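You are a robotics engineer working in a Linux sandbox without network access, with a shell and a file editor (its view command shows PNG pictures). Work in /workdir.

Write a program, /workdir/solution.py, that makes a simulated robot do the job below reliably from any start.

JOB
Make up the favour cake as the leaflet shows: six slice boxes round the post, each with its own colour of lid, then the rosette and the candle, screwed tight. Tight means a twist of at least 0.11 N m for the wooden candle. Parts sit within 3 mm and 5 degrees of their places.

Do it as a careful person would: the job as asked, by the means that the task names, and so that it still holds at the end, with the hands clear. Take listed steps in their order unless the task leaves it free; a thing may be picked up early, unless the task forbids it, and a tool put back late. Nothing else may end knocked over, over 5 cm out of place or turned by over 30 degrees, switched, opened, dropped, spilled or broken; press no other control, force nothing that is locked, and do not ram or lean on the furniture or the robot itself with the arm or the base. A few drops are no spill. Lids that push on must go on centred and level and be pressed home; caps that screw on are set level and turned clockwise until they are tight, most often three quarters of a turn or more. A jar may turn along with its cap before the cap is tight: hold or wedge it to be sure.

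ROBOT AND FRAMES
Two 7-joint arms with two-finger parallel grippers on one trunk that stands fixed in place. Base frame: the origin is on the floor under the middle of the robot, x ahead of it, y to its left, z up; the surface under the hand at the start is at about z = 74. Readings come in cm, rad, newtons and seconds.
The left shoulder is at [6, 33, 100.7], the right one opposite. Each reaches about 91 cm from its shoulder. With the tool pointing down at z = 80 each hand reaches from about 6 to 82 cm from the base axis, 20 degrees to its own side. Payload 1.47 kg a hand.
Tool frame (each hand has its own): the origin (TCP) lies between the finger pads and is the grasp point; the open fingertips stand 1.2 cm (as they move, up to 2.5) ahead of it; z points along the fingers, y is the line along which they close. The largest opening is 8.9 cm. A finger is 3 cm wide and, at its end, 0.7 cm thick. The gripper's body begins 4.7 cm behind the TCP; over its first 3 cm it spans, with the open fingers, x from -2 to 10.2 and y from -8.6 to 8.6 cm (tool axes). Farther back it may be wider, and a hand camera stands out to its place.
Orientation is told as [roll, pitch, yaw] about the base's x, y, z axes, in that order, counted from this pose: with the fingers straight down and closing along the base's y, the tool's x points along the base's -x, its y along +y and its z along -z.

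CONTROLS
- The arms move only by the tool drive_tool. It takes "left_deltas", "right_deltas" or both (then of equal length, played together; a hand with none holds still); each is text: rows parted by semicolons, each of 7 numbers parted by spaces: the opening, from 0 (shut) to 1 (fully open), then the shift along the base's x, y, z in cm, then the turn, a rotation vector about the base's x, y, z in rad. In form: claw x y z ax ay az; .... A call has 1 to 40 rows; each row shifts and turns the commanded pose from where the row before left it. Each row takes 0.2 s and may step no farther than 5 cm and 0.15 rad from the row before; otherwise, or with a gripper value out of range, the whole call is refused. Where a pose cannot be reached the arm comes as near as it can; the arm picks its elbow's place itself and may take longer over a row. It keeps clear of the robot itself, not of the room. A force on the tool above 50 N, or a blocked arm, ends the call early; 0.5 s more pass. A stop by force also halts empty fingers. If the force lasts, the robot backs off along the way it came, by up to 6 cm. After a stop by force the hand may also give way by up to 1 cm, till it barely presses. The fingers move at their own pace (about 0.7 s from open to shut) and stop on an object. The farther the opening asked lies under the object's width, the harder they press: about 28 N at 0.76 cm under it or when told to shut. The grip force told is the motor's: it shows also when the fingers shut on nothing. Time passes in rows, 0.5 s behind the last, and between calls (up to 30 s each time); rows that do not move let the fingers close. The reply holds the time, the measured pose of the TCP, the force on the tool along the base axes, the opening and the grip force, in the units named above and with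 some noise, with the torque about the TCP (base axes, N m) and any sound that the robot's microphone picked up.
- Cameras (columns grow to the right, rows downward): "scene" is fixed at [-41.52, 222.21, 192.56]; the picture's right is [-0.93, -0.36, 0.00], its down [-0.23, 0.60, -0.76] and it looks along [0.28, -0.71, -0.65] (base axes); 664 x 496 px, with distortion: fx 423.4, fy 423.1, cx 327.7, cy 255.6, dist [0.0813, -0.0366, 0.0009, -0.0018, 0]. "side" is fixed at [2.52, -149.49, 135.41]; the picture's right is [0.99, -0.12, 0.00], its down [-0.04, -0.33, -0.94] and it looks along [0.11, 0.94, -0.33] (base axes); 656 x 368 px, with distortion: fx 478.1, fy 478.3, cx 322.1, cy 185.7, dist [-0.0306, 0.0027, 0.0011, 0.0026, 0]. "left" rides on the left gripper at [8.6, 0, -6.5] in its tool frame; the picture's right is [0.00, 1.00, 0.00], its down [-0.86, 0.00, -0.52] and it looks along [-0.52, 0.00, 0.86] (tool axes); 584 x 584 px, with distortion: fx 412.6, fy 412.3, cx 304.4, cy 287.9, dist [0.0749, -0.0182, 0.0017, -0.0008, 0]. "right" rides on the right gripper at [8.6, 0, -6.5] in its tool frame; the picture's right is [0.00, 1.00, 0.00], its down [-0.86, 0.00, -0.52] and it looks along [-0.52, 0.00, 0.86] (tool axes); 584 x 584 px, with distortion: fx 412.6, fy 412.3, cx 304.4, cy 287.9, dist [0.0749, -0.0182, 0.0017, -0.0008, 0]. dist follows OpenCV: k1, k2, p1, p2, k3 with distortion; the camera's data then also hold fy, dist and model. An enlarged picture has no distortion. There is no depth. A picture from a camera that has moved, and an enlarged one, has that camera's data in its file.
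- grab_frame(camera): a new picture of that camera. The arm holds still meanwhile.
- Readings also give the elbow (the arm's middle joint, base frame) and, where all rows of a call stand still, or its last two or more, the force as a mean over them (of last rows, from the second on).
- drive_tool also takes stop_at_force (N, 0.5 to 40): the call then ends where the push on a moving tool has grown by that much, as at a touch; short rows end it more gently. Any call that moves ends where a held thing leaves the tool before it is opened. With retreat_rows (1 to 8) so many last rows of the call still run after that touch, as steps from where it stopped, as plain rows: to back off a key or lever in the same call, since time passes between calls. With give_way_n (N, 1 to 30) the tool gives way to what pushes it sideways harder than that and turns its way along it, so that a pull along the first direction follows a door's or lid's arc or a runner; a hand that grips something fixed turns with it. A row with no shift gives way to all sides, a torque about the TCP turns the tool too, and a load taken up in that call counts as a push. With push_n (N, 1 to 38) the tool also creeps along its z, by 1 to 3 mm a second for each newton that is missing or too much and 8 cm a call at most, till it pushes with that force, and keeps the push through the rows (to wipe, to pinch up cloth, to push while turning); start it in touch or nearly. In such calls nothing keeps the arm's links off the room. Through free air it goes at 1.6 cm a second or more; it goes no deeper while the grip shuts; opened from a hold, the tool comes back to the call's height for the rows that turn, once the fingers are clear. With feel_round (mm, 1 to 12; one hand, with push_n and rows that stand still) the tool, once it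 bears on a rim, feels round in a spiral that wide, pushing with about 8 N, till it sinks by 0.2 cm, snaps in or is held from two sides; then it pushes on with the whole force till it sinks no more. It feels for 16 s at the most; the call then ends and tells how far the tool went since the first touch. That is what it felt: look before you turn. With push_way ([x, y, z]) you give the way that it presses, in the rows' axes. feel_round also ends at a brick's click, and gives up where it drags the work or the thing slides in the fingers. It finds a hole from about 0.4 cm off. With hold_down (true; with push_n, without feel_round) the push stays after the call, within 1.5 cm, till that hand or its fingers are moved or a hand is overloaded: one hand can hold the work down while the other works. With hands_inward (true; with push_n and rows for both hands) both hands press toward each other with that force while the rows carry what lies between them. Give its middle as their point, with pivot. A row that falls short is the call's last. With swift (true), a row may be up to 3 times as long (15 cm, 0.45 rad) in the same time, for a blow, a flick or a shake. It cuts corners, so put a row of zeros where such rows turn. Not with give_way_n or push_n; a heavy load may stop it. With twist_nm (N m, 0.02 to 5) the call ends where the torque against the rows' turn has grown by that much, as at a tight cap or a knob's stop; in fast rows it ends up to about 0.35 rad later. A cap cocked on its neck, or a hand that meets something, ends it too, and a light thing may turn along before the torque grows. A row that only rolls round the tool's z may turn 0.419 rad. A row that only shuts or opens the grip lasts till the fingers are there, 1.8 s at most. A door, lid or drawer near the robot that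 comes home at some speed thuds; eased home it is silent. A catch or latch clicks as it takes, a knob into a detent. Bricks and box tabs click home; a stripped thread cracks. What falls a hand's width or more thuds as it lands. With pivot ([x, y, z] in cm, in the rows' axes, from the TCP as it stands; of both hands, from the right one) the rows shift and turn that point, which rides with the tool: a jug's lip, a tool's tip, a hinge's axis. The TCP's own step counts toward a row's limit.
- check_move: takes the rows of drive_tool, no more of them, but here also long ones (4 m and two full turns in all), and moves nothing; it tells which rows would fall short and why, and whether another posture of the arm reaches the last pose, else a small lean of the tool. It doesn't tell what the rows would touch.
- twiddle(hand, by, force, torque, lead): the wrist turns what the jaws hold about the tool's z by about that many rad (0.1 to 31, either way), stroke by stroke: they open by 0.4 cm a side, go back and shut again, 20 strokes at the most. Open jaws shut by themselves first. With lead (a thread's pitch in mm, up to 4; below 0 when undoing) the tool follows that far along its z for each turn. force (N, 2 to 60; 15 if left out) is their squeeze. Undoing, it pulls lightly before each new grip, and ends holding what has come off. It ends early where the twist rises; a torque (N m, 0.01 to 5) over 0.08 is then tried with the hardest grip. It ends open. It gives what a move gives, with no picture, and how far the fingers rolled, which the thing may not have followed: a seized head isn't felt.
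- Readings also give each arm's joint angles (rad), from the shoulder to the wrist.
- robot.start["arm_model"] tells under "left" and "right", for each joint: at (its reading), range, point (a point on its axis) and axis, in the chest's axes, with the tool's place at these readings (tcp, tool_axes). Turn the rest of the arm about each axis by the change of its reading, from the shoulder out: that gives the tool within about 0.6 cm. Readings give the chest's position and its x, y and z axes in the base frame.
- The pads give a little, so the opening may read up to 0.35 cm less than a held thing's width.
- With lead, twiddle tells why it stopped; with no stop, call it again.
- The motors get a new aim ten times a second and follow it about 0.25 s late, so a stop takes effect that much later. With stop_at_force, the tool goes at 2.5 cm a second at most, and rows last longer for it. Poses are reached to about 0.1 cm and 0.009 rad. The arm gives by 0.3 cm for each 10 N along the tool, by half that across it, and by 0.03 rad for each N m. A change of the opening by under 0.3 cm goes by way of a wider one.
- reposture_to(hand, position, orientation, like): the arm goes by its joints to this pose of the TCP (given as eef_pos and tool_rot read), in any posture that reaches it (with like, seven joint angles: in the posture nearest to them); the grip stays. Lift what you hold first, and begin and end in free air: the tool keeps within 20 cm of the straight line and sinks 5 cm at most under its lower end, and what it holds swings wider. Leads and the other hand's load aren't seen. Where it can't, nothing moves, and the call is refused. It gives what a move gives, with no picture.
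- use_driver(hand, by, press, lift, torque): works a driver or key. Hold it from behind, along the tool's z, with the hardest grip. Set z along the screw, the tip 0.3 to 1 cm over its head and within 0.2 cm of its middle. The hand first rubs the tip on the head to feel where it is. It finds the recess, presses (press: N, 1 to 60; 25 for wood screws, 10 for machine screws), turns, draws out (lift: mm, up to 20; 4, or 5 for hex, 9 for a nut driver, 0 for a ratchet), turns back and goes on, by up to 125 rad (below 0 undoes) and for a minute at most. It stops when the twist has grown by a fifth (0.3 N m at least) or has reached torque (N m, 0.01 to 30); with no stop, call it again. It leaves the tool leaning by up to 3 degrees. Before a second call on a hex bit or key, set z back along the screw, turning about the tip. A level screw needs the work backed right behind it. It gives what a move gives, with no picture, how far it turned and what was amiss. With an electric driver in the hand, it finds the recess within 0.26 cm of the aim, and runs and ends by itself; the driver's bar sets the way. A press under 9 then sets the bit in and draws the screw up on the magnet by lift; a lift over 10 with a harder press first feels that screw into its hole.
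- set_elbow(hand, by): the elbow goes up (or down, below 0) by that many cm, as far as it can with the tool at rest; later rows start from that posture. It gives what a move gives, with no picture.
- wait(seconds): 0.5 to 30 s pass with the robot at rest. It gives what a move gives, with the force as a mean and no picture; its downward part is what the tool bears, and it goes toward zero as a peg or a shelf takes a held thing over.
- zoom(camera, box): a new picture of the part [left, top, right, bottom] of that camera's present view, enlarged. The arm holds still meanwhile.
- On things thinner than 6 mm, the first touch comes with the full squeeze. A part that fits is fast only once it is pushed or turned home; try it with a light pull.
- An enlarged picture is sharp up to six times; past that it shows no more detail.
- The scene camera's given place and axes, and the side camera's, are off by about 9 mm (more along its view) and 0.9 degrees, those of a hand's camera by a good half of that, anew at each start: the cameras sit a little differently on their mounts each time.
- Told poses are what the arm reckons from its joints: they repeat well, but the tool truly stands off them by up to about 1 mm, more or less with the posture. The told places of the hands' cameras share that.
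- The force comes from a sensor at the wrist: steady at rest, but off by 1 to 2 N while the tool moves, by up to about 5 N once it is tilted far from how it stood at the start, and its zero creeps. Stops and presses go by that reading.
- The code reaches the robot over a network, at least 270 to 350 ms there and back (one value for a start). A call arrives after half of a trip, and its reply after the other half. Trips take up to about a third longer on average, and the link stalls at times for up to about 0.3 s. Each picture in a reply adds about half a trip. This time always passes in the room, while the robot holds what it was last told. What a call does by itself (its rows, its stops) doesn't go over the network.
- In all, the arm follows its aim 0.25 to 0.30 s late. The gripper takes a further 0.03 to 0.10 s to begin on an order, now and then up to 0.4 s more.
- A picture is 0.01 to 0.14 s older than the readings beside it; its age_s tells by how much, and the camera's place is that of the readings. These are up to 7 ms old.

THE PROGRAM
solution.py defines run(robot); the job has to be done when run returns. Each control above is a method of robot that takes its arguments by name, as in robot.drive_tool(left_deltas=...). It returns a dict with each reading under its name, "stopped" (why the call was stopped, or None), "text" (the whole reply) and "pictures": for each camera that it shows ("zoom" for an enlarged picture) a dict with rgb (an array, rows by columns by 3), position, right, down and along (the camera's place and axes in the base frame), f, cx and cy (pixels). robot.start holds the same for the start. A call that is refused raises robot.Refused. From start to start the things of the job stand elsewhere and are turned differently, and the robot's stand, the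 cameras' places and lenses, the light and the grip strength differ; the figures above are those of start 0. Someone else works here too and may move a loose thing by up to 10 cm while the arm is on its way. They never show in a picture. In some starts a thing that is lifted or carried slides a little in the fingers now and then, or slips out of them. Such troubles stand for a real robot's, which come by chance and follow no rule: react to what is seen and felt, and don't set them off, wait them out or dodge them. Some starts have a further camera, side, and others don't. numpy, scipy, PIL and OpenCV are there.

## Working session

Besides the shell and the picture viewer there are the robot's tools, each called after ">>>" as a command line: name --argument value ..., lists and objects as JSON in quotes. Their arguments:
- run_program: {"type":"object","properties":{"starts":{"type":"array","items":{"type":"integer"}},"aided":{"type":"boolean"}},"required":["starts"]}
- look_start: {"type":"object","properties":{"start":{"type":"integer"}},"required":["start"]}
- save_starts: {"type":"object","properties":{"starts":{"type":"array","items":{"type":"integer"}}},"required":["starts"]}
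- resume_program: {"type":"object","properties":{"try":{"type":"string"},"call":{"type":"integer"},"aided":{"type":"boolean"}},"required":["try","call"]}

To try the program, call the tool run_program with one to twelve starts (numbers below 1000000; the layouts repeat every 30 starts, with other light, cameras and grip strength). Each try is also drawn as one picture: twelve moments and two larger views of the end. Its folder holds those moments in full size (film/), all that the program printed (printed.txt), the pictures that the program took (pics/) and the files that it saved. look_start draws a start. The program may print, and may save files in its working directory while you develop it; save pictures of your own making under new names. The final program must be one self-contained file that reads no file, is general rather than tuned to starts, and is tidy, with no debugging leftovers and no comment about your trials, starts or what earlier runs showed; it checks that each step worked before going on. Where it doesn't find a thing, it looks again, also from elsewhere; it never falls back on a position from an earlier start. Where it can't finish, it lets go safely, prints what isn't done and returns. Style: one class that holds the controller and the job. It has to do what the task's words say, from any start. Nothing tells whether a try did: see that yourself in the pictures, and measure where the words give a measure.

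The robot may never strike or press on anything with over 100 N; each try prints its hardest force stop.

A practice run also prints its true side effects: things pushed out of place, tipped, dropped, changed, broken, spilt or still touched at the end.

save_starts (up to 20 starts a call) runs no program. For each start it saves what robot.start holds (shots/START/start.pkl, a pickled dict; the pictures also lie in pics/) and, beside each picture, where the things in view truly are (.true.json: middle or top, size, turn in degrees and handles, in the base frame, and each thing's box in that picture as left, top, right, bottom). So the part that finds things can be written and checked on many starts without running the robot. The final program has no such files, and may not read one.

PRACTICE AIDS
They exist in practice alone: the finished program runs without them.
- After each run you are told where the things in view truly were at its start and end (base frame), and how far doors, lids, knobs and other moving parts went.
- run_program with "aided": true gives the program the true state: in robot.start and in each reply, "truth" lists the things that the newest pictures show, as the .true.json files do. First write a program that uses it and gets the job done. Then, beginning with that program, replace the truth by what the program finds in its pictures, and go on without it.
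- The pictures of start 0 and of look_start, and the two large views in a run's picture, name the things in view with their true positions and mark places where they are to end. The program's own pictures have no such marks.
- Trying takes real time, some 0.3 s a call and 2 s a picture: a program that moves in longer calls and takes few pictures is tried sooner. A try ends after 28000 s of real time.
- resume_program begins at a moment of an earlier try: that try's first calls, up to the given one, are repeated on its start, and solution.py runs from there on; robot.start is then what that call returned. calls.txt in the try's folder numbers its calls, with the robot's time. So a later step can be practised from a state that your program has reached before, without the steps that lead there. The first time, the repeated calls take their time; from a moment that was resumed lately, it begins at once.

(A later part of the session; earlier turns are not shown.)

```bash
cd /workdir && ls && ls runs | tail -30 && wc -l dev/src/*.py && cat dev/src/a_head.py dev/src/b_init.py
```

```text
__pycache__
dev
explore_base.py
geomfit.py
pics
runs
sheet.py
shots
solution.py
start0
tools_layout.py
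view
007_start3
008_start0
009_start0
010_start1
010_start2
010_start4
010_start5
010_start6
010_start7
011_start5
012_start5
013_start4
014_start7
015_start5
016_start4
016_start5
016_start6
016_start7
017_start10
017_start11
017_start13
017_start14
017_start15
017_start16
017_start17
017_start18
017_start19
017_start20
017_start8
017_start9
  274 dev/src/a_head.py
   25 dev/src/b_init.py
  354 dev/src/c_vision.py
  178 dev/src/d_world.py
  224 dev/src/e_motion.py
  304 dev/src/f_job.py
   84 dev/src/z_debug.py
 1443 total
"""Make up the favour cake: six slice boxes, their lids, the rosette and the candle.

Lengths are in cm and angles in rad. A pose is a 4x4 matrix in the base frame. A part's own frame
lies in the middle of its underside, and a slice's x points from its tip to its back wall. Parts
are found and measured by laying their known shapes over the hand cameras' pictures.
"""
from functools import lru_cache
from itertools import product
from types import SimpleNamespace as Record

import cv2
import numpy as np
from numpy.linalg import inv, norm
from scipy.optimize import least_squares
from scipy.spatial.transform import Rotation

# The robot.
HANDS = ("left", "right")
SIDE = {"left": 1, "right": -1}
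SHOULDER = {"left": np.array([6, 33, 100.7]), "right": np.array([6, -33, 100.7])}
TOOL_DOWN = np.diag([-1.0, 1.0, -1.0])
CAMERA_PLACE = np.array([8.6, 0, -6.5])
CAMERA_TILT = 0.543
FULL_OPENING = 8.9
FINGER = ((0, 0.7), (1, 0.7), (1.6, 1.3), (2.8, 1.3), (3.8, 2), (5, 2), (6, 3.2), (7.5, 4.2))

# The leaflet: the colours anticlockwise from above, and the pockets in the order they are filled.
COLOURS = ("pink", "cream", "brown")
POCKET_ORDER = (1, 2, 0, 3, 4, 5)
SEAT = {"box": (4.75, 0, 0.8), "lid": (0, 0, 3.4), "rosette": (0, 0, 5.7), "candle": (0, 0, 7.8)}
STOCK = [(kind, colour, 2) for kind in ("box", "lid") for colour in COLOURS] + [
    ("rosette", None, 1), ("candle", None, 1)]
SLICE_MIDDLE = 0.787
SCREWED_DOWN = 7.1
THREAD_PITCH_MM = 1.25
TIGHT_NM = 0.11

# The width that the fingers hold of each part, and the opening with which they come to it.
HELD_WIDTH = {"box": 0.55, "lid": 1.7, "rosette": 2.35, "candle": 2.0}
OPEN_WIDTH = {"box": 2.2, "lid": 3.6, "rosette": 4.2, "candle": 4.0}

# The places, told from its seat, at which a part is looked at on its way in; and the last push (N).
WAY_IN = {"box": ((2.5, 0, 2.6), (0.35, 0, 1.4)), "lid": ((1.5, 0, 2.8), (0, 0, 1.7)),
          "rosette": ((0, 0, 4.4), (0, 0, 2.9)), "candle": ((0, 0, 2.4), (0, 0, 0.8))}
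HOVER = 9.0
TRIES = 6

# The places that the left hand's camera surveys, and where it rests; the right hand mirrors them.
SURVEY = ((36, 44), (57, 52), (76, 42), (76, 14), (57, 18), (36, 14))
SURVEY_RANGE = 38.0
REST = (44, 54, 100)

# The middle of the part of the table that both hands reach with ease.
COMMON_GROUND = np.array([50, 0, 74])

# The views of the board that true up a camera: the swing from straight on, and the range.
BOARD_VIEWS = ((0, 36), (1.5, 23), (0, 21), (-1.5, 23), (0.8, 28), (-0.8, 28))

# A fit counts from this score on.
GOOD_FIT = 0.56

# Colours of the surfaces, lit from above; "own" stands for a slice's colour.
PALETTE = {
    "cloth": (91, 116, 140), "white": (215, 215, 215), "grey": (100, 100, 98),
    "pink": (215, 155, 173), "cream": (225, 216, 182), "brown": (115, 85, 72),
    "gold": (205, 173, 86), "bore": (90, 65, 25), "ochre": (200, 150, 48), "red": (175, 38, 44),
    "wax": (98, 155, 208), "steel": (150, 150, 155), "black": (30, 30, 30), "own": (190, 155, 140)}
SURFACE = {name: index for index, name in enumerate(PALETTE)}
RGB = np.array(list(PALETTE.values()), np.float32)

# The map of the table: the corner, the size of a cell, the number of cells, and its far side.
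MAP_CORNER, MAP_CELL, MAP_SHAPE = np.array([0.0, -90.0]), 1.0, (120, 180)
FAR_SIDE = 65


def turn(vector):
    return Rotation.from_rotvec(vector).as_matrix()


def frame(place=(0, 0, 0), yaw=0.0, rotation=None):
    pose = np.eye(4)
    pose[:3, 3] = place
    pose[:3, :3] = turn([0, 0, yaw]) if rotation is None else rotation
    return pose


def pose_of(twist):
    return frame(twist[:3], rotation=turn(twist[3:]))


def twist_of(pose):
    return np.r_[pose[:3, 3], Rotation.from_matrix(pose[:3, :3]).as_rotvec()]


def apply(pose, points):
    return np.asarray(points) @ pose[:3, :3].T + pose[:3, 3]


def raised(pose, height):
    return frame((0, 0, height)) @ pose


def heading(pose):
    return np.arctan2(pose[1, 0], pose[0, 0])


def tilt(pose):
    return np.arccos(np.clip(pose[2, 2], -1, 1))


def wrap(angle):
    return (angle + np.pi) % (2 * np.pi) - np.pi


def unit(vectors):
    return vectors / (norm(vectors, axis=-1, keepdims=True) + 1e-12)


def pointing(yaw, lean):
    """The tool's axes when it leans in the plane of its camera and is then turned by yaw."""
    return turn([0, 0, yaw]) @ turn([0, lean, 0]) @ TOOL_DOWN


def fingertip(width):
    """How far the fingertips stand ahead of the TCP at an opening."""
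    return np.sqrt(5.5 ** 2 - (width / 2 - 0.89) ** 2) - 3.0


def tone(rgb):
    """Two colour ratios, which shading leaves alone, and a small measure of brightness."""
    logs = np.log(rgb + 4)
    return np.stack([logs[..., 0] - logs[..., 1], logs[..., 2] - logs[..., 1],
                     logs.sum(-1) / 12], -1)


def outline(angles, offsets=0.0, centre=0.0, lobes=1.0):
    """A polygon given by its sides, with the way in which its corners move as it is grown."""
    normals = np.c_[np.cos(angles), np.sin(angles)]
    offsets = offsets + centre * normals[:, 0]
    meet = inv(np.stack([normals, np.roll(normals, -1, 0)], 1))
    corners = np.einsum("nij,nj->ni", meet, np.c_[offsets, np.roll(offsets, -1)])
    return Record(normals=normals, offsets=offsets, corners=corners,
                  growth=meet.sum(2) * np.reshape(lobes, (-1, 1)))


def around(count):
    return np.arange(count) * 2 * np.pi / count


SLICE = outline(np.radians([0, 120, 180, 240]), np.array([3.4, 2.22, 3.4, 2.22]))
HEXAGON, ROUND, KNOB = outline(around(6)), outline(around(20)), outline(around(14), centre=1.0)
LOBED = outline(around(48), lobes=np.tile([1, 0.984, 0.945, 0.984], 12))

# Each part as outlines swept through rings of (growth, height, surface up to the next ring).
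SHAPES = {
    "box": [(SLICE, [(0, 0.07, "own"), (0, 3.39, "own"), (-0.31, 3.39, "white"),
                     (-0.31, 4.2, "white"), (-0.41, 4.39, "white"), (-0.57, 4.39, "grey"),
                     (-0.55, 0.3, "grey")])],
    "lid": [(SLICE, [(-0.25, 1.2, "own"), (-0.25, 0.04, "own"), (0, 0.04, "own"),
                     (0, 1.49, "own")]),
            (KNOB, [(0.58, 1.5, "red"), (0.82, 1.85, "red"), (0.84, 2.78, "red"),
                    (0.6, 3.17, "red")])],
    "rosette": [(LOBED, [(2.7, 0, "gold"), (2.7, 0.3, "gold")]),
                (ROUND, [(1.19, 0.3, "ochre"), (1.19, 1.4, "gold"), (0.45, 1.4, "bore"),
                         (0.45, 0.35, "bore")])],
    "candle": [(ROUND, [(0.99, 0, "wax"), (0.99, 4.47, "wax"), (0.88, 4.6, "wax")]),
               (ROUND, [(0.19, 4.6, "ochre"), (0.445, 5.25, "ochre"), (0.33, 5.9, "ochre"),
                        (0.06, 6.6, "ochre")])],
    "board": [(HEXAGON, [(8.95, 0.05, "gold"), (8.95, 1.75, "gold"), (8.45, 1.75, "gold"),
                         (8.24, 1.42, "gold"), (8.24, 0.82, "white")]),
              (HEXAGON, [(1.26, 0.82, "white"), (1.26, 5.35, "white"), (1.04, 5.7, "white")]),
              (ROUND, [(0.38, 5.7, "steel"), (0.37, 8.1, "steel")])]}

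# The room that each part takes up, as prisms of (outline, inner growth, outer growth, height).
BULK = {
    "box": [(SLICE, -0.54, 0, 4.4), (SLICE, -9, 0, 0.4)],
    "lid": [(SLICE, -9, 0, 1.5), (KNOB, -9, 0.85, 3.2)],
    "rosette": [(ROUND, -9, 2.7, 0.3), (ROUND, -9, 1.2, 1.4)],
    "candle": [(ROUND, -9, 1.0, 4.6), (ROUND, -9, 0.45, 6.6)],
    "board": [(HEXAGON, 8.24, 8.95, 1.75), (HEXAGON, -9, 8.95, 0.8), (HEXAGON, -9, 1.25, 5.7),
              (ROUND, -9, 0.4, 8.1)]}

# The turns at which a part is looked for, and its point that stands out from the cloth.
TURNS = {"box": around(24), "lid": around(24), "rosette": [0], "candle": [0],
         "board": around(36)[:6]}
MARK = {"box": (SLICE_MIDDLE, 0, 2.5), "lid": (SLICE_MIDDLE, 0, 1.2), "rosette": (0, 0, 0.3),
        "candle": (0, 0, 5.4), "board": (0, 0, 1)}


def mesh_of(sweeps):
    """Faces and edges of solids, each given as rings of corners and the surface of each band."""
    quads, normals, surfaces, ends, sides = [], [], [], [], []
    for rings, bands in sweeps:
        caps = [np.broadcast_to(ring.mean(0), ring.shape) for ring in (rings[0], rings[-1])]
        grid = np.array([caps[0], *rings, caps[1]])
        ahead = np.roll(grid, -1, 1)
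        index = sum(map(len, quads)) + np.arange(grid[1:, :, 0].size).reshape(len(grid) - 1, -1)
        quads.append(np.stack([grid[:-1], ahead[:-1], ahead[1:], grid[1:]], 2).reshape(-1, 4, 3))
        normals.append(unit(np.cross(ahead[1:] - grid[:-1], grid[1:] - ahead[:-1])).reshape(-1, 3))
        surfaces.append(np.repeat([SURFACE[band] for band in bands[:1] + bands], grid.shape[1]))
        ends += [np.stack([grid[1:-1], ahead[1:-1]], 2), np.stack([grid[1:-2], grid[2:-1]], 2)]
        sides += [np.stack([index[:-1], index[1:]], 2),
                  np.stack([index[1:-1], np.roll(index[1:-1], 1, 1)], 2)]
    quads, normals, surfaces = (np.concatenate(rows) for rows in (quads, normals, surfaces))
    ends = np.concatenate([end.reshape(-1, 2, 3) for end in ends])
    sides = np.concatenate([side.reshape(-1, 2) for side in sides])
    sharp = ((normals[sides].prod(1).sum(1) < 0.75)
             | (surfaces[sides[:, 0]] != surfaces[sides[:, 1]]))
    corners = quads.reshape(-1, 3)
    centre = (corners.min(0) + corners.max(0)) / 2
    along = [start + np.linspace(0, 1, int(norm(end - start) / 0.6) + 2)[:, None] * (end - start)
             for start, end in ends]
    along = np.concatenate(along)
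    points = along[np.unique(np.round(along / 0.6), axis=0, return_index=True)[1]]
    return Record(quads=quads, normals=normals, surfaces=surfaces, ends=ends, sides=sides,
                  sharp=sharp, centre=centre, radius=norm(corners - centre, axis=1).max(),
                  corners=np.unique(corners, axis=0), points=points)


@lru_cache(None)
def part_mesh(kind):
    return mesh_of([([np.c_[shape.corners + size * shape.growth, np.full(len(shape.corners), z)]
                      for size, z, _ in rings], [surface for _, _, surface in rings])
                    for shape, rings in SHAPES[kind]])


@lru_cache(None)
def finger_mesh(width):
    """The two fingers in the tool's frame, a little oversize, to tell what they hide."""
    sweeps = []
    for side in (1, -1):
        rings = [side * np.array([[1.7, -0.1, 0], [1.7, thick + 0.2, 0], [-1.7, thick + 0.2, 0],
                                  [-1.7, -0.1, 0]])
                 + [0, side * width / 2, fingertip(width) + 0.15 - back]
                 for back, thick in FINGER[::-1]]
        sweeps.append((rings, ["black"] * len(rings)))
    return mesh_of(sweeps)


@lru_cache(None)
def hand_points(width):
    """Points on the fingers, the gripper's body, the wrist and the camera, in the tool's frame."""
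    fingers = [(x, side * (width / 2 + y), fingertip(width) - back) for back, thick in FINGER
               for x in (-1.55, -0.8, 0, 0.8, 1.55) for y in (0, thick) for side in (1, -1)]
    body = [(x, y, z) for z, half in ((-4.7, 2.8), (-9, 3.5), (-15, 4.5), (-22, 5.5))
            for x in (-half, 0, half) for y in (-5.5, -2.5, 0, 2.5, 5.5)]
    camera = [(x, y, z) for x, z in ((7.3, -7), (9.8, -5.6), (11.2, -8), (9, -9.5), (6, -10.5))
              for y in (-1.4, 1.4)]
    return np.array(fingers + body + camera)


def new_part(kind, pose, colour=None):
    return Record(kind=kind, colour=colour, pose=pose, mesh=part_mesh(kind), seat=None)


def shifted(parts, motion):
    """Copies of the parts, moved together."""
    return [Record(**{**vars(part), "pose": motion @ part.pose}) for part in parts]


def middle(part):
    return apply(part.pose, part.mesh.centre)


def distance(part, points):
    """How far each point is from a part; below zero inside it."""
    local = apply(inv(part.pose), points)
    gaps = []
    for shape, inner, outer, height in BULK[part.kind]:
        size = (local[:, :2] @ shape.normals.T - shape.offsets).max(1)
        gaps.append(np.max([inner - size, size - outer, local[:, 2] - height, -local[:, 2]], 0))
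    return np.min(gaps, 0)


class CakeMaker:
    """The controller of both arms, and the job."""

    def __init__(self, robot):
        self.robot = robot
        self.state = robot.start
        self.random = np.random.default_rng(0)
        self.opening = {hand: FULL_OPENING for hand in HANDS}
        self.camera_error = {hand: np.eye(4) for hand in HANDS}
        self.colour_gain = {}
        self.table = 74.0
        self.heights = np.zeros(MAP_SHAPE)
        self.free = np.zeros(MAP_SHAPE, bool)
        self.cake = []
        self.loose = []
        self.held = None
        self.grasp = None
        self.hand = HANDS[0]
        self.steps = [Record(kind=kind, colour=COLOURS[pocket % 3], pocket=pocket, part=None, tries=0)
                      for kind in ("box", "lid") for pocket in POCKET_ORDER]
        self.steps += [Record(kind=kind, colour=None, pocket=None, part=None, tries=0)
                       for kind in ("rosette", "candle")]
        self.failed = []
        self.tight = False
```

```bash
cd /workdir && cat dev/src/c_vision.py
```

```text
    # ---------------------------------------------------------------- pictures

    def look(self):
        """Take a picture with the working hand's camera, free of distortion and colour cast."""
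        hand = self.hand
        picture = self.robot.grab_frame(camera=hand)["pictures"][hand]
        focal, centre = 1.05 * picture["f"], np.array([picture["cx"], picture["cy"]])
        lens, ideal = (np.array([[fx, 0, centre[0]], [0, fy, centre[1]], [0, 0, 1]]) for fx, fy in
                       ((picture["f"], picture.get("fy", picture["f"])), (focal, focal)))
        rgb = cv2.undistort(picture["rgb"], lens, np.array(picture.get("dist", np.zeros(5))),
                            None, ideal).astype(np.float32)
        glare = rgb.max(2) > 249
        cloth = rgb[(rgb[..., 2] > 1.25 * rgb[..., 0]) & (rgb[..., 2] > rgb[..., 1])
                    & (rgb[..., 1] > 60)]
        if len(cloth) > 0.3 * glare.size or hand not in self.colour_gain:
            cast = np.median(tone(cloth), 0) - tone(RGB[0]) if len(cloth) else np.zeros(3)
            self.colour_gain[hand] = np.exp(-np.array([cast[0], 0, cast[1]], np.float32))
        axes = np.array([picture["right"], picture["down"], picture["along"]]).T
        told = frame(picture["position"], rotation=Rotation.from_matrix(axes).as_matrix())
        fingers = Record(kind="fingers", colour=None, pose=self.tool(),
                         mesh=finger_mesh(round(self.width(), 1)))
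        return Record(hand=hand, told=told, focal=focal, centre=centre, fingers=fingers,
                      rgb=cv2.GaussianBlur(rgb * self.colour_gain[hand], (0, 0), 0.6),
                      glare=glare, size=np.array(glare.shape[::-1]), likeness=None)

    def camera(self, view):
        return view.told @ self.camera_error[view.hand]

    def project(self, view, points):
        local = apply(inv(self.camera(view)), points)
        depth = np.maximum(local[..., 2:], 0.1)
        return view.centre + view.focal * local[..., :2] / depth, depth[..., 0]

    def rays(self, view, pixels):
        flat = (pixels - view.centre) / view.focal
        return np.c_[flat, np.ones(len(flat))] @ self.camera(view)[:3, :3].T

    def spot_at(self, view, pixel, height):
        """The point seen at a pixel if it lies at this height."""
        eye, ray = self.camera(view)[:3, 3], self.rays(view, np.array([pixel]))[0]
        return eye + ray * (height - eye[2]) / min(ray[2], -0.05)

    @staticmethod
    def within(view, pixels, margin=3):
        return ((pixels >= margin) & (pixels < view.size - 1 - margin)).all(-1)

    def cast(self, view, pixels, parts):
        """What these parts would show at each pixel: depth, surface, colour and which part."""
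        eye, rays = self.camera(view)[:3, 3], self.rays(view, pixels)
        depth, owner = np.full(len(rays), np.inf), np.full(len(rays), -1)
        surface, upward = np.zeros(len(rays), int), np.ones(len(rays))
        directions = unit(rays)
        for number, part in enumerate(parts):
            mesh, toward = part.mesh, middle(part) - eye
            near = np.flatnonzero(toward @ toward - (directions @ toward) ** 2 < mesh.radius ** 2)
            quads = mesh.quads - apply(inv(part.pose), eye)
            levels = (quads[:, 0] * mesh.normals).sum(1)
            front = np.flatnonzero(levels < 0)
            if not len(near) or not len(front):
                continue
            local = rays[near] @ part.pose[:3, :3]
            walls = np.cross(quads[front], np.roll(quads[front], -1, 1))
            inside = np.all([local @ walls[:, side].T <= 1e-9 for side in range(4)], 0)
            reach = levels[front] / np.minimum(local @ mesh.normals[front].T, -1e-9)
            reach = np.where(inside, reach, np.inf)
            nearer = reach.min(1) < depth[near]
            hit, face = near[nearer], front[reach.argmin(1)[nearer]]
            depth[hit], owner[hit] = reach.min(1)[nearer], number
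            surface[hit] = np.where(mesh.surfaces[face] == SURFACE["own"],
                                    SURFACE[part.colour or "own"], mesh.surfaces[face])
            upward[hit] = mesh.normals[face] @ part.pose[2, :3]
        colour = RGB[surface] * (0.65 + 0.35 * upward[:, None])
        return Record(depth=depth, owner=owner, surface=surface, colour=colour)

    @staticmethod
    def likeness(view):
        """How well each pixel of the picture, at half size, suits each surface (0 to 1)."""
        if view.likeness is None:
            rgb = cv2.blur(view.rgb, (2, 2))[::2, ::2]
            seen, known = tone(rgb)[..., :2], tone(RGB)[:, :2]
            strength = norm(known, axis=1)
            leeway = 0.045 + 0.15 * strength + 2.5 / (rgb.mean(2)[..., None] + 10)
            leeway[..., [SURFACE["cloth"], SURFACE["wax"]]] -= 0.02
            leeway[..., SURFACE["grey"]] += 0.05
            along = seen @ unit(known).T
            nearest = np.clip(along, np.minimum(0.85 * strength, 0.25 + 0.2 * strength), 1.15 * strength)
            miss = (seen ** 2).sum(2, keepdims=True) - 2 * along * nearest + nearest ** 2
            like = np.exp(-0.5 * miss / leeway ** 2)
            like[..., RGB.max(1) >= 140] *= np.clip(rgb.max(2)[..., None] / 20 - 1.6, 0, 1)
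            like[view.glare[::2, ::2, None] & (RGB[:, 0] > 200) & (like < 0.7)] = 0.7
            like[..., SURFACE["own"]] = like[..., [SURFACE[name] for name in COLOURS]].max(-1)
            view.likeness = like.astype(np.float32)
        return view.likeness

    def stencil(self, view, group, cells=30):
        """A grid of pixels over a group of parts and a rim round it, with what each would show."""
        corners = np.concatenate([apply(part.pose, part.mesh.corners) for part in group])
        pixels = self.project(view, corners)[0]
        step = np.sqrt(np.ptp(pixels, axis=0).prod()) / cells
        grid = np.stack(np.meshgrid(*(np.arange(low - 2 * step, high + 2.5 * step, step) for
                                      low, high in zip(pixels.min(0), pixels.max(0)))), -1)
        shown = self.cast(view, grid.reshape(-1, 2), group)
        covered = (shown.owner >= 0).reshape(grid.shape[:2]).astype(np.uint8)
        keep = cv2.dilate(covered, np.ones((5, 5), np.uint8)).ravel() > 0
        return grid.reshape(-1, 2)[keep], shown.surface[keep], shown.depth[keep]

    @staticmethod
    def shares(surfaces):
        """Weights that let the small surfaces of a part count beside its large ones."""
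        weights = np.bincount(surfaces)[surfaces] ** -0.5
        return weights / weights.sum()

    def appraise(self, view, group, others):
        """What share of a group is in sight, and how well the colours there suit it."""
        pixels, surfaces, depth = self.stencil(view, group)
        rest = self.cast(view, pixels, others + [view.fingers])
        body = np.isfinite(depth)
        seen = body & self.within(view, pixels) & (rest.depth > depth)
        if seen.sum() < 10:
            return 0.0, 0.0
        x, y = (pixels[seen] / 2).astype(int).T
        suits = self.likeness(view)[y, x, surfaces[seen]]
        return seen.sum() / body.sum(), float(suits @ self.shares(surfaces[seen]))

    def colour_of(self, view, part, others):
        """A slice's colour by the hue of its coloured faces; None if too little of them shows."""
        if part.kind not in ("box", "lid"):
            return None
        pixels, surfaces, depth = self.stencil(view, [new_part(part.kind, part.pose)], 50)
        own = ((surfaces == SURFACE["own"]) & self.within(view, pixels)
               & (self.cast(view, pixels, others + [view.fingers]).depth > depth))
        x, y = pixels[own].astype(int).T
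        tints = tone(view.rgb[y, x])[:, :2]
        tints = tints[tints @ unit(np.array([1.0, -0.8])) > 0.03]
        if len(tints) < 20:
            return None
        return max(COLOURS, key=lambda name: unit(tone(RGB[SURFACE[name]])[:2]) @ tints.mean(0))

    # ---------------------------------------------------------------- measuring

    def edges(self, view, group, others, count):
        """Points on a group's visible edges, each with the change of colour expected across it."""
        eye, ends = self.camera(view)[:3, 3], []
        for part in group:
            mesh = part.mesh
            toward = apply(inv(part.pose), eye) - mesh.quads[:, 0]
            facing = ((toward * mesh.normals).sum(1) > 0)[mesh.sides].sum(1)
            ends.append(apply(part.pose, mesh.ends[(facing == 1) | (facing == 2) & mesh.sharp]))
        ends = np.concatenate(ends)
        runs = np.diff(self.project(view, ends)[0], axis=1)[:, 0]
        lengths = norm(runs, axis=1)
        totals = np.cumsum(lengths)
        marks = np.arange(1, totals[-1], np.clip(totals[-1] / count, 2.5, 12))
        which = np.searchsorted(totals, marks)
        share = ((totals[which] - marks) / lengths[which])[:, None]
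        points = ends[which, 0] * share + ends[which, 1] * (1 - share)
        pixels, depth = self.project(view, points)
        across = unit(runs[which]) @ [[0, 1], [-1, 0]]
        scene = group + others + [view.fingers]
        keep = self.within(view, pixels, 6)
        keep[keep] = self.cast(view, pixels[keep], scene).depth > depth[keep] - 0.1
        points, pixels, depth, across = points[keep], pixels[keep], depth[keep], across[keep]
        left, right = (self.cast(view, pixels + side * across, scene) for side in (-1.6, 1.6))
        change = tone(right.colour) - tone(left.colour)
        inward = np.where(right.depth < left.depth, 1, -1)
        surface = np.where(inward > 0, right.surface, left.surface)
        broad = self.cast(view, pixels + 5 * inward[:, None] * across, scene).surface == surface
        behind = np.maximum(left.depth, right.depth)
        keep = (norm(change, axis=1) > 0.07) & (np.maximum(left.owner, right.owner) < len(scene) - 1)
        found = dict(points=points, pixels=pixels, depth=depth, across=across, change=change,
                     trust=np.clip(norm(change, axis=1) / 0.3, 0, 1), inward=inward * broad,
                     surface=surface, crevice=broad & (behind > depth + 0.6) & (behind < np.inf))
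        return Record(**{name: values[keep] for name, values in found.items()})

    def crossings(self, view, edges, reach):
        """The edges in the picture beside each expected one: their offsets and how well they suit."""
        steps = np.arange(-reach - 3, reach + 4)
        lines = edges.pixels[:, None] + steps[:, None] * edges.across[:, None]
        along = edges.across[:, None] @ np.array([[0, 1.2], [-1.2, 0]])
        rgb = np.mean([cv2.remap(view.rgb, (lines + side * along).astype(np.float32), None,
                                 cv2.INTER_LINEAR, borderMode=cv2.BORDER_REPLICATE)
                       for side in (-1, 0, 1)], 0)
        slope = norm(rgb[:, 4:-2] - rgb[:, 2:-4], axis=2)
        slope = np.pad(slope, ((0, 0), (1, 1)), constant_values=np.inf)
        before, peak, after = slope[:, :-2], slope[:, 1:-1], slope[:, 2:]
        tones = tone(rgb)
        change = tones[:, 5:-1] - tones[:, 1:-5]
        expected = edges.change[:, None]
        agrees = np.clip(2 * (unit(change) * unit(expected)).sum(2) - 0.4, 0, 1)
        darkens = edges.crevice[:, None] & (edges.inward[:, None] * change[..., 2] > 0.04)
        inside = lines[:, 3:-3] + 3 * (edges.inward[:, None] * edges.across)[:, None]
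        x, y = np.moveaxis(np.clip(inside, 0, view.size - 1).astype(int) // 2, -1, 0)
        own = np.where(edges.inward[:, None], self.likeness(view)[y, x, edges.surface[:, None]], 1)
        suits = (np.maximum(agrees, 0.9 * darkens) * np.clip(0.3 + 2 * own, 0, 1)
                 * np.clip(norm(change, axis=2) / (0.3 * norm(expected, axis=2) + 0.03), 0, 1)
                 * ((peak > before) & (peak >= after))
                 * np.clip(peak / (2 + 0.06 * rgb[:, 3:-3].mean(2)), 0, 1))
        with np.errstate(invalid="ignore", divide="ignore"):
            offsets = steps[3:-3] + np.nan_to_num((after - before) / (4 * peak - 2 * after - 2 * before))
        best = np.argsort(-suits, 1)[:, :2 + reach // 5]
        return np.take_along_axis(offsets, best, 1), np.take_along_axis(suits, best, 1)

    def best_shift(self, effect, offsets, suits, reach):
        """Search among the likely motions for the one that puts most edges on their crossings."""
        trials = np.r_[np.zeros((1, 6)), 1.2 * self.random.standard_normal((1500, 6))]
        rows, steps = np.arange(len(effect)), np.arange(-reach - 1, reach + 2)
        for blur in np.geomspace(max(reach / 5, 1.6), 1.2, 5):
            table = (suits[:, None] * np.exp(-0.5 * ((steps[:, None] - offsets[:, None]) / blur) ** 2))
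            table = table.max(2) * (np.abs(steps) <= reach)
            columns = np.clip(np.rint(trials @ effect.T).astype(int) + reach + 1, 0, len(steps) - 1)
            scores = 80 * table[rows, columns].mean(1) - 0.5 * (trials ** 2).sum(1)
            best = trials[np.argsort(-scores)[:40]]
            stiffness = 2 * np.eye(6) + 6 * effect.T @ effect / len(effect) / blur ** 2
            jitter = self.random.standard_normal((1200, 6)) @ np.linalg.cholesky(inv(stiffness)).T
            trials = np.r_[best, np.tile(best, (30, 1)) + jitter]
        return best[0]

    def fit(self, view, group, others, axes, doubt):
        """Move a rigid group of parts till its edges lie on those in the picture.

        doubt tells how far it may be off along and about the given axes. The result holds the
        motion, the share of edges found, the share in sight and how well the colours suit.
        """
        camera, doubt = self.camera(view), np.array(doubt, float)
        amount, support = np.zeros(6), 0.0
        for stage in range(3):
            motion = axes @ pose_of(amount * doubt) @ inv(axes)
            edges = self.edges(view, shifted(group, motion), others, 300 + 100 * len(group))
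            if len(edges.points) < 12:
                return Record(motion=motion, support=0.0, seen=0.0, suits=0.0, score=0.0)
            sideways = np.c_[edges.across, -((edges.pixels - view.centre) * edges.across).sum(1)
                             / view.focal] @ camera[:3, :3].T * (view.focal / edges.depth[:, None])
            lever = edges.points - (motion @ axes)[:3, 3]
            effect = np.c_[sideways @ axes[:3, :3], np.cross(lever, sideways) @ axes[:3, :3]] * doubt
            reach = int(np.clip(2.5 * np.percentile(norm(effect, axis=1), 80), 5, 45)) if stage == 0 else 5
            offsets, suits = self.crossings(view, edges, reach)
            suits *= edges.trust[:, None] / edges.trust.mean()
            step = self.best_shift(effect, offsets, suits, reach) if stage == 0 else np.zeros(6)
            for blur in (2.0, 1.5, 1.2, 1.2):
                weights = suits * np.exp(-0.5 * ((offsets - (effect @ step)[:, None]) / blur) ** 2)
                target = offsets[np.arange(len(offsets)), weights.argmax(1)]
                weights = weights.max(1)
                pull = effect.T * weights * 40 / len(weights)
                step = np.linalg.solve(pull @ effect + np.eye(6), pull @ target - amount)
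            amount, support = amount + step, float(weights.mean())
        motion = axes @ pose_of(amount * doubt) @ inv(axes)
        seen, suits = self.appraise(view, shifted(group, motion), others)
        return Record(motion=motion, support=support, seen=seen, suits=suits,
                      score=np.sqrt(support * suits))

    def refit(self, view, part, axes, *doubts):
        """Fit a part with growing doubt; a fit from farther afield has to be clearly better."""
        best = None
        for doubt in doubts:
            fit = self.fit(view, [part], self.known(part), axes, doubt)
            if best is None or fit.support > best.support + 0.08:
                best = fit
            if best.support > 0.8:
                break
        return best

    def fit_resting(self, view, group, others, shift, swing):
        """Fit parts that rest on something and may have been shifted and turned there."""
        return self.fit(view, group, others, frame(middle(group[0])),
                        (shift, shift, 0.03, 0.003, 0.003, swing))

    def fit_loose(self, view, part, others, shift, swing):
        """Fit a resting part; a slice is then tried with each of its corners as the blunt one."""
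        first = best = self.fit_resting(view, [part], others, shift, swing)
        if part.kind in ("box", "lid") and first.score > 0.4:
            centre = first.motion @ part.pose @ frame((SLICE_MIDDLE, 0, 0))
            for angle in around(3)[1:]:
                twin = centre @ frame(yaw=angle) @ inv(centre) @ first.motion
                fit = self.fit_resting(view, shifted([part], twin), others, 0.08, 0.02)
                fit.motion = fit.motion @ twin
                best = fit if fit.support > best.support else best
        return best

    # ---------------------------------------------------------------- finding

    def known(self, *without):
        """The parts whose places are known."""
        parts = self.cake + self.loose + ([self.held] if self.held else [])
        return [part for part in parts if not any(part is other for other in without)]

    def covered(self, view, parts):
        """Which pixels of the picture, at half size, show these parts or lie next to them."""
        x, y = np.meshgrid(*(np.linspace(2, size - 3, size // 6) for size in view.size))
        hit = self.cast(view, np.c_[x.ravel(), y.ravel()], parts).owner >= 0
        mask = cv2.dilate(hit.reshape(x.shape).astype(np.uint8), np.ones((3, 3), np.uint8))
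        return cv2.resize(mask, self.likeness(view).shape[1::-1]) > 0

    def foreign(self, view):
        """Which pixels of the picture, at half size, show something other than the cloth."""
        like = self.likeness(view)
        mask = ((like[..., SURFACE["cloth"]] < 0.08) & (like[..., SURFACE["wax"]] < 0.3)).astype(np.uint8)
        return cv2.morphologyEx(mask, cv2.MORPH_CLOSE, np.ones((3, 3), np.uint8)) > 0

    def match_at(self, view, seed, like, group, turns):
        """The best way to lay a group of parts on the picture near a pixel: score and motion."""
        lead = group[0]
        mark = apply(lead.pose, MARK[lead.kind])
        spot = self.spot_at(view, seed, mark[2])
        span = (0.5 if lead.kind == "candle" else 0.45 * lead.mesh.radius) * view.focal / self.project(view, spot)[1]
        shifts = np.array(list(product(np.linspace(-span, span, 11), repeat=2)))
        best = (0.0, None)
        for yaw in turns:
            pixels, surfaces, _ = self.stencil(view, shifted(group, frame(spot, yaw) @ frame(-mark)), 18)
            x, y = np.clip((pixels + shifts[:, None]) / 2 + 1, 0, np.array(like.shape[1::-1]) - 1).astype(int).T
            scores = self.shares(surfaces) @ like[y, x, surfaces[:, None]]
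            if scores.max() > best[0]:
                place = self.spot_at(view, seed + shifts[scores.argmax()], mark[2])
                best = (scores.max(), frame(place, yaw) @ frame(-mark))
        return best

    def discover(self, view, models, others, least_seen=0.6):
        """Yield (group, fit) for whatever in the picture is one of the models and is not known."""
        others = list(others)
        unknown = self.covered(view, others + [view.fingers])
        like = np.where(unknown[..., None], 0.45, self.likeness(view))
        like = np.pad(like, ((1, 1), (1, 1), (0, 0)), constant_values=0.45)
        blobs = (self.foreign(view) & ~unknown).astype(np.uint8)
        thickest = 1.15 * max(group[0].mesh.radius for group, _ in models)
        for _ in range(40):
            depth = cv2.distanceTransform(blobs, cv2.DIST_L2, 5)
            y, x = np.unravel_index(depth.argmax(), depth.shape)
            seed = np.array([2.0 * x, 2.0 * y])
            scale = view.focal / 2 / self.project(view, self.spot_at(view, seed, self.table))[1]
            if depth[y, x] < max(1.5, 0.02 * thickest * scale):
                return
            found = []
            for group, turns in models if depth[y, x] < thickest * scale else []:
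                score, motion = self.match_at(view, seed, like, group, turns)
                if score > 0.55:
                    found.append(self.confirm(view, shifted(group, motion), others))
            group, fit = max(found, key=lambda pair: pair[1].score, default=(None, None))
            cv2.circle(blobs, (int(x), int(y)), int(1.3 * depth[y, x] + 0.8 * scale), 0, -1)
            if fit and fit.score > GOOD_FIT and fit.seen > least_seen:
                others += group
                blobs[self.covered(view, group)] = 0
                yield group, fit

    def confirm(self, view, group, others):
        """Measure a group that has been roughly matched, and tell the colour of a new slice."""
        lead = group[0]
        lead.colour = lead.colour or self.colour_of(view, lead, others)
        if lead.kind == "board":
            fit = self.fit_resting(view, group, others, 0.7, 0.07)
        else:
            fit = self.fit_loose(view, lead, others, 0.35, 0.12)
        group = shifted(group, fit.motion)
        group[0].colour = self.colour_of(view, group[0], others)
        return group, fit
```

```bash
cd /workdir && cat dev/src/d_world.py
```

```text
    # ---------------------------------------------------------------- keeping track

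    def missing(self):
        """The kinds of part of which fewer are known than the cake needs."""
        have = [(part.kind, part.colour) for part in self.known()]
        return sorted({kind for kind, colour, count in STOCK if have.count((kind, colour)) < count})

    def forget(self, part):
        self.loose = [other for other in self.loose if other is not part]

    def move_cake(self, motion):
        """Shift the cake by a measured motion, keeping it flat on the table."""
        pose = motion @ self.cake[0].pose
        pose = frame((*pose[:2, 3], self.table), heading(pose))
        for part in self.cake:
            part.pose = pose @ part.seat

    def locate_cake(self, view):
        """Measure the cake where it was last seen, else look for it in the whole picture."""
        others = self.known(*self.cake)
        fit = self.fit_resting(view, self.cake, others, 0.3, 0.03)
        if fit.score > GOOD_FIT - 0.08:
            self.move_cake(fit.motion)
            return True
        turns = wrap(around(36)) if len(self.cake) > 1 else TURNS["board"] - np.pi / 6
        for group, _ in self.discover(view, [(self.cake, turns)], others, least_seen=0.3):
            self.move_cake(group[0].pose @ inv(self.cake[0].pose))
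            return True
        return False

    def review(self, view):
        """Strike the loose parts that a picture shows to be gone, and add those that it shows new."""
        for part in self.loose:
            if self.within(view, self.project(view, middle(part))[0]):
                seen, suits = self.appraise(view, [part], self.known(part))
                if seen > 0.7 and suits < 0.4:
                    self.forget(part)
        models = [([new_part(kind, frame((0, 0, self.table)))], TURNS[kind])
                  for kind in self.missing()]
        if models:
            self.loose += [group[0] for group, _ in self.discover(view, models, self.known())]
        self.chart(view)

    def chart(self, view):
        """Add a picture to the map of how tall the things are that stand about beside the parts.

        What is not bare cloth counts as a low thing, but whatever hides the far side of the table
        counts as a board that leans back, as the leaflet does.
        """
        places = MAP_CORNER + (np.stack(np.indices(MAP_SHAPE), -1) + 0.5) * MAP_CELL
        ground = np.c_[places.reshape(-1, 2), np.full(self.free.size, self.table)]
        pixels, depth = self.project(view, ground)
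        shown = np.flatnonzero(self.within(view, pixels) & (depth < 55))
        x, y = (pixels[shown] / 2).astype(int).T
        self.free.flat[shown] |= ((self.likeness(view)[y, x, SURFACE["cloth"]] > 0.3)
                                  & ~self.covered(view, [view.fingers])[y, x])
        for part in self.known():
            self.free.flat[distance(part, ground + [0, 0, 0.2]) < 2] = True
        square = np.ones((3, 3), np.uint8)
        free = cv2.morphologyEx(self.free.astype(np.uint8), cv2.MORPH_CLOSE, square)
        ahead = places[..., 0]
        open_cloth = cv2.morphologyEx(free, cv2.MORPH_OPEN, square, iterations=4)
        foot = (ahead * open_cloth).max(0)
        foot = np.maximum(np.where(foot > 0, foot, foot.max()), FAR_SIDE)
        heights = np.where(free, 0, np.clip(1.75 * (ahead - foot) + 2, 4, 26))
        self.heights = cv2.dilate(heights, square)

    def overview(self, x, y):
        """Look down on a place of the table; on near places aslant, so the arm need not fold."""
        self.take_over(self.hand if y * SIDE[self.hand] > -8 else HANDS[int(y < 0)])
        self.opening[self.hand] = FULL_OPENING
        rotation = pointing(np.pi, CAMERA_TILT * np.clip((x - 36) / 40, 0, 1))
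        sight = SURVEY_RANGE * np.array([-np.sin(CAMERA_TILT), 0, np.cos(CAMERA_TILT)])
        spot = np.array([np.clip(x, 32, 78), np.clip(y, -54, 54), self.table])
        self.travel(frame(spot - rotation @ (CAMERA_PLACE + sight), rotation=rotation))
        return self.look()

    def survey(self, offset=0.0):
        """Yield pictures that cover the table."""
        for hand in HANDS[::-1] if self.hand == HANDS[1] else HANDS:
            for x, y in SURVEY:
                yield self.overview(x - offset, (y + offset) * SIDE[hand])

    def search(self, spot):
        """Look round a place till the cake and all parts are known, then all over the table."""
        x, y = spot[:2]
        for dx, dy in ((-3, 0), (-10, 10), (4, -10)):
            self.take_stock(self.overview(x + dx, y + dy))
            if not self.missing():
                return

    def search_all(self, wanted):
        for offset in (0, 7):
            for view in self.survey(offset):
                self.take_stock(view)
                if wanted():
                    return

    def take_stock(self, view):
        if self.appraise(view, self.cake, self.loose)[0] > 0.5:
            self.locate_cake(view)
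        self.review(view)

    def get_to_know_the_table(self):
        """Find the board, true up both cameras on it, then find the parts and what stands about."""
        for self.hand in HANDS[::-1]:
            self.rest()
        views, model = [], ([new_part("board", frame((0, 0, self.table)))], TURNS["board"])
        for offset in (0, 7):
            views += self.survey(offset)
            found = [pair for view in views for pair in self.discover(view, [model], [])]
            if found:
                break
        else:
            raise RuntimeError("the cake board is nowhere to be seen")
        board = max(found, key=lambda pair: pair[1].score * pair[1].seen)[0][0]
        board.pose = frame(board.pose[:3, 3], (heading(board.pose) + 2) % (np.pi / 3) - 2)
        board.seat, self.cake, first_seen = np.eye(4), [board], middle(board)
        for view in views:
            self.chart(view)
        for hand in (self.hand, HANDS[self.hand == HANDS[0]]):
            self.take_over(hand)
            self.calibrate()
        if norm(middle(board) - first_seen) > 2.5:
            views = list(self.survey())
        self.free[:] = False
        for view in views:
            self.review(view)

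    def calibrate(self):
        """Find how the working hand's camera truly sits, from views of the board all round."""
        board, shots = self.cake[0], []
        for swing, away in BOARD_VIEWS * 3:
            pose = self.viewpoint(board.pose[:3, 3], swing, away)
            if pose is None or not self.travel(pose):
                continue
            view, group = self.look(), [board]
            for doubt in ((0.8, 0.8, 0.5, 0.015, 0.015, 0.03), (0.3, 0.3, 0.5, 0.03, 0.03, 0.02)):
                fit = self.fit(view, group, [], group[0].pose, doubt)
                group = shifted(group, fit.motion)
            if fit.score < GOOD_FIT:
                self.locate_cake(view)
                continue
            shots.append((view.told, inv(self.camera(view)) @ group[0].pose))
            if self.solve_camera(shots) > 4:
                shots = shots[-1:]
                self.solve_camera(shots)
            if len(shots) == 4:
                return
        raise RuntimeError(f"the {self.hand} camera's pictures of the board do not agree")

    def solve_camera(self, shots):
        """Set the camera's error and the board's place so that all shots agree; give the misfit."""
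        board = self.cake[0]

        def misfits(values):
            pose = board.pose @ frame((*values[6:8], values[9]), values[8])
            gaps = [twist_of(inv(pose) @ told @ pose_of(values[:6]) @ seen) for told, seen in shots]
            return np.r_[(np.array(gaps) / [0.05, 0.05, 0.08, 0.005, 0.005, 0.004]).ravel(),
                         values[:3] / 0.5, values[3:6] / 0.012, values[9] / 0.03]

        solved = least_squares(misfits, np.zeros(10))
        self.camera_error[self.hand] = pose_of(solved.x[:6])
        self.move_cake(board.pose @ frame((*solved.x[6:8], 0), solved.x[8]) @ inv(board.pose))
        return np.abs(solved.fun[:-7]).max()

    def viewpoint(self, spot, swing, away):
        """A free pose in reach from which the camera sees a spot, swung round from straight on."""
        yaw = self.bearing(self.hand, spot) + np.pi + swing
        for lean in (0.1, 0.3, CAMERA_TILT, 0.75):
            rotation = pointing(yaw, lean)
            sight = rotation @ [-np.sin(CAMERA_TILT - 0.12), 0, np.cos(CAMERA_TILT - 0.12)]
            pose = frame(spot - away * sight - rotation @ CAMERA_PLACE, rotation=rotation)
            points = apply(pose, hand_points(FULL_OPENING))
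            if self.slack(self.hand, pose) > 1 and self.clearance(points, self.known()) > 2.5:
                return pose
        return None
```

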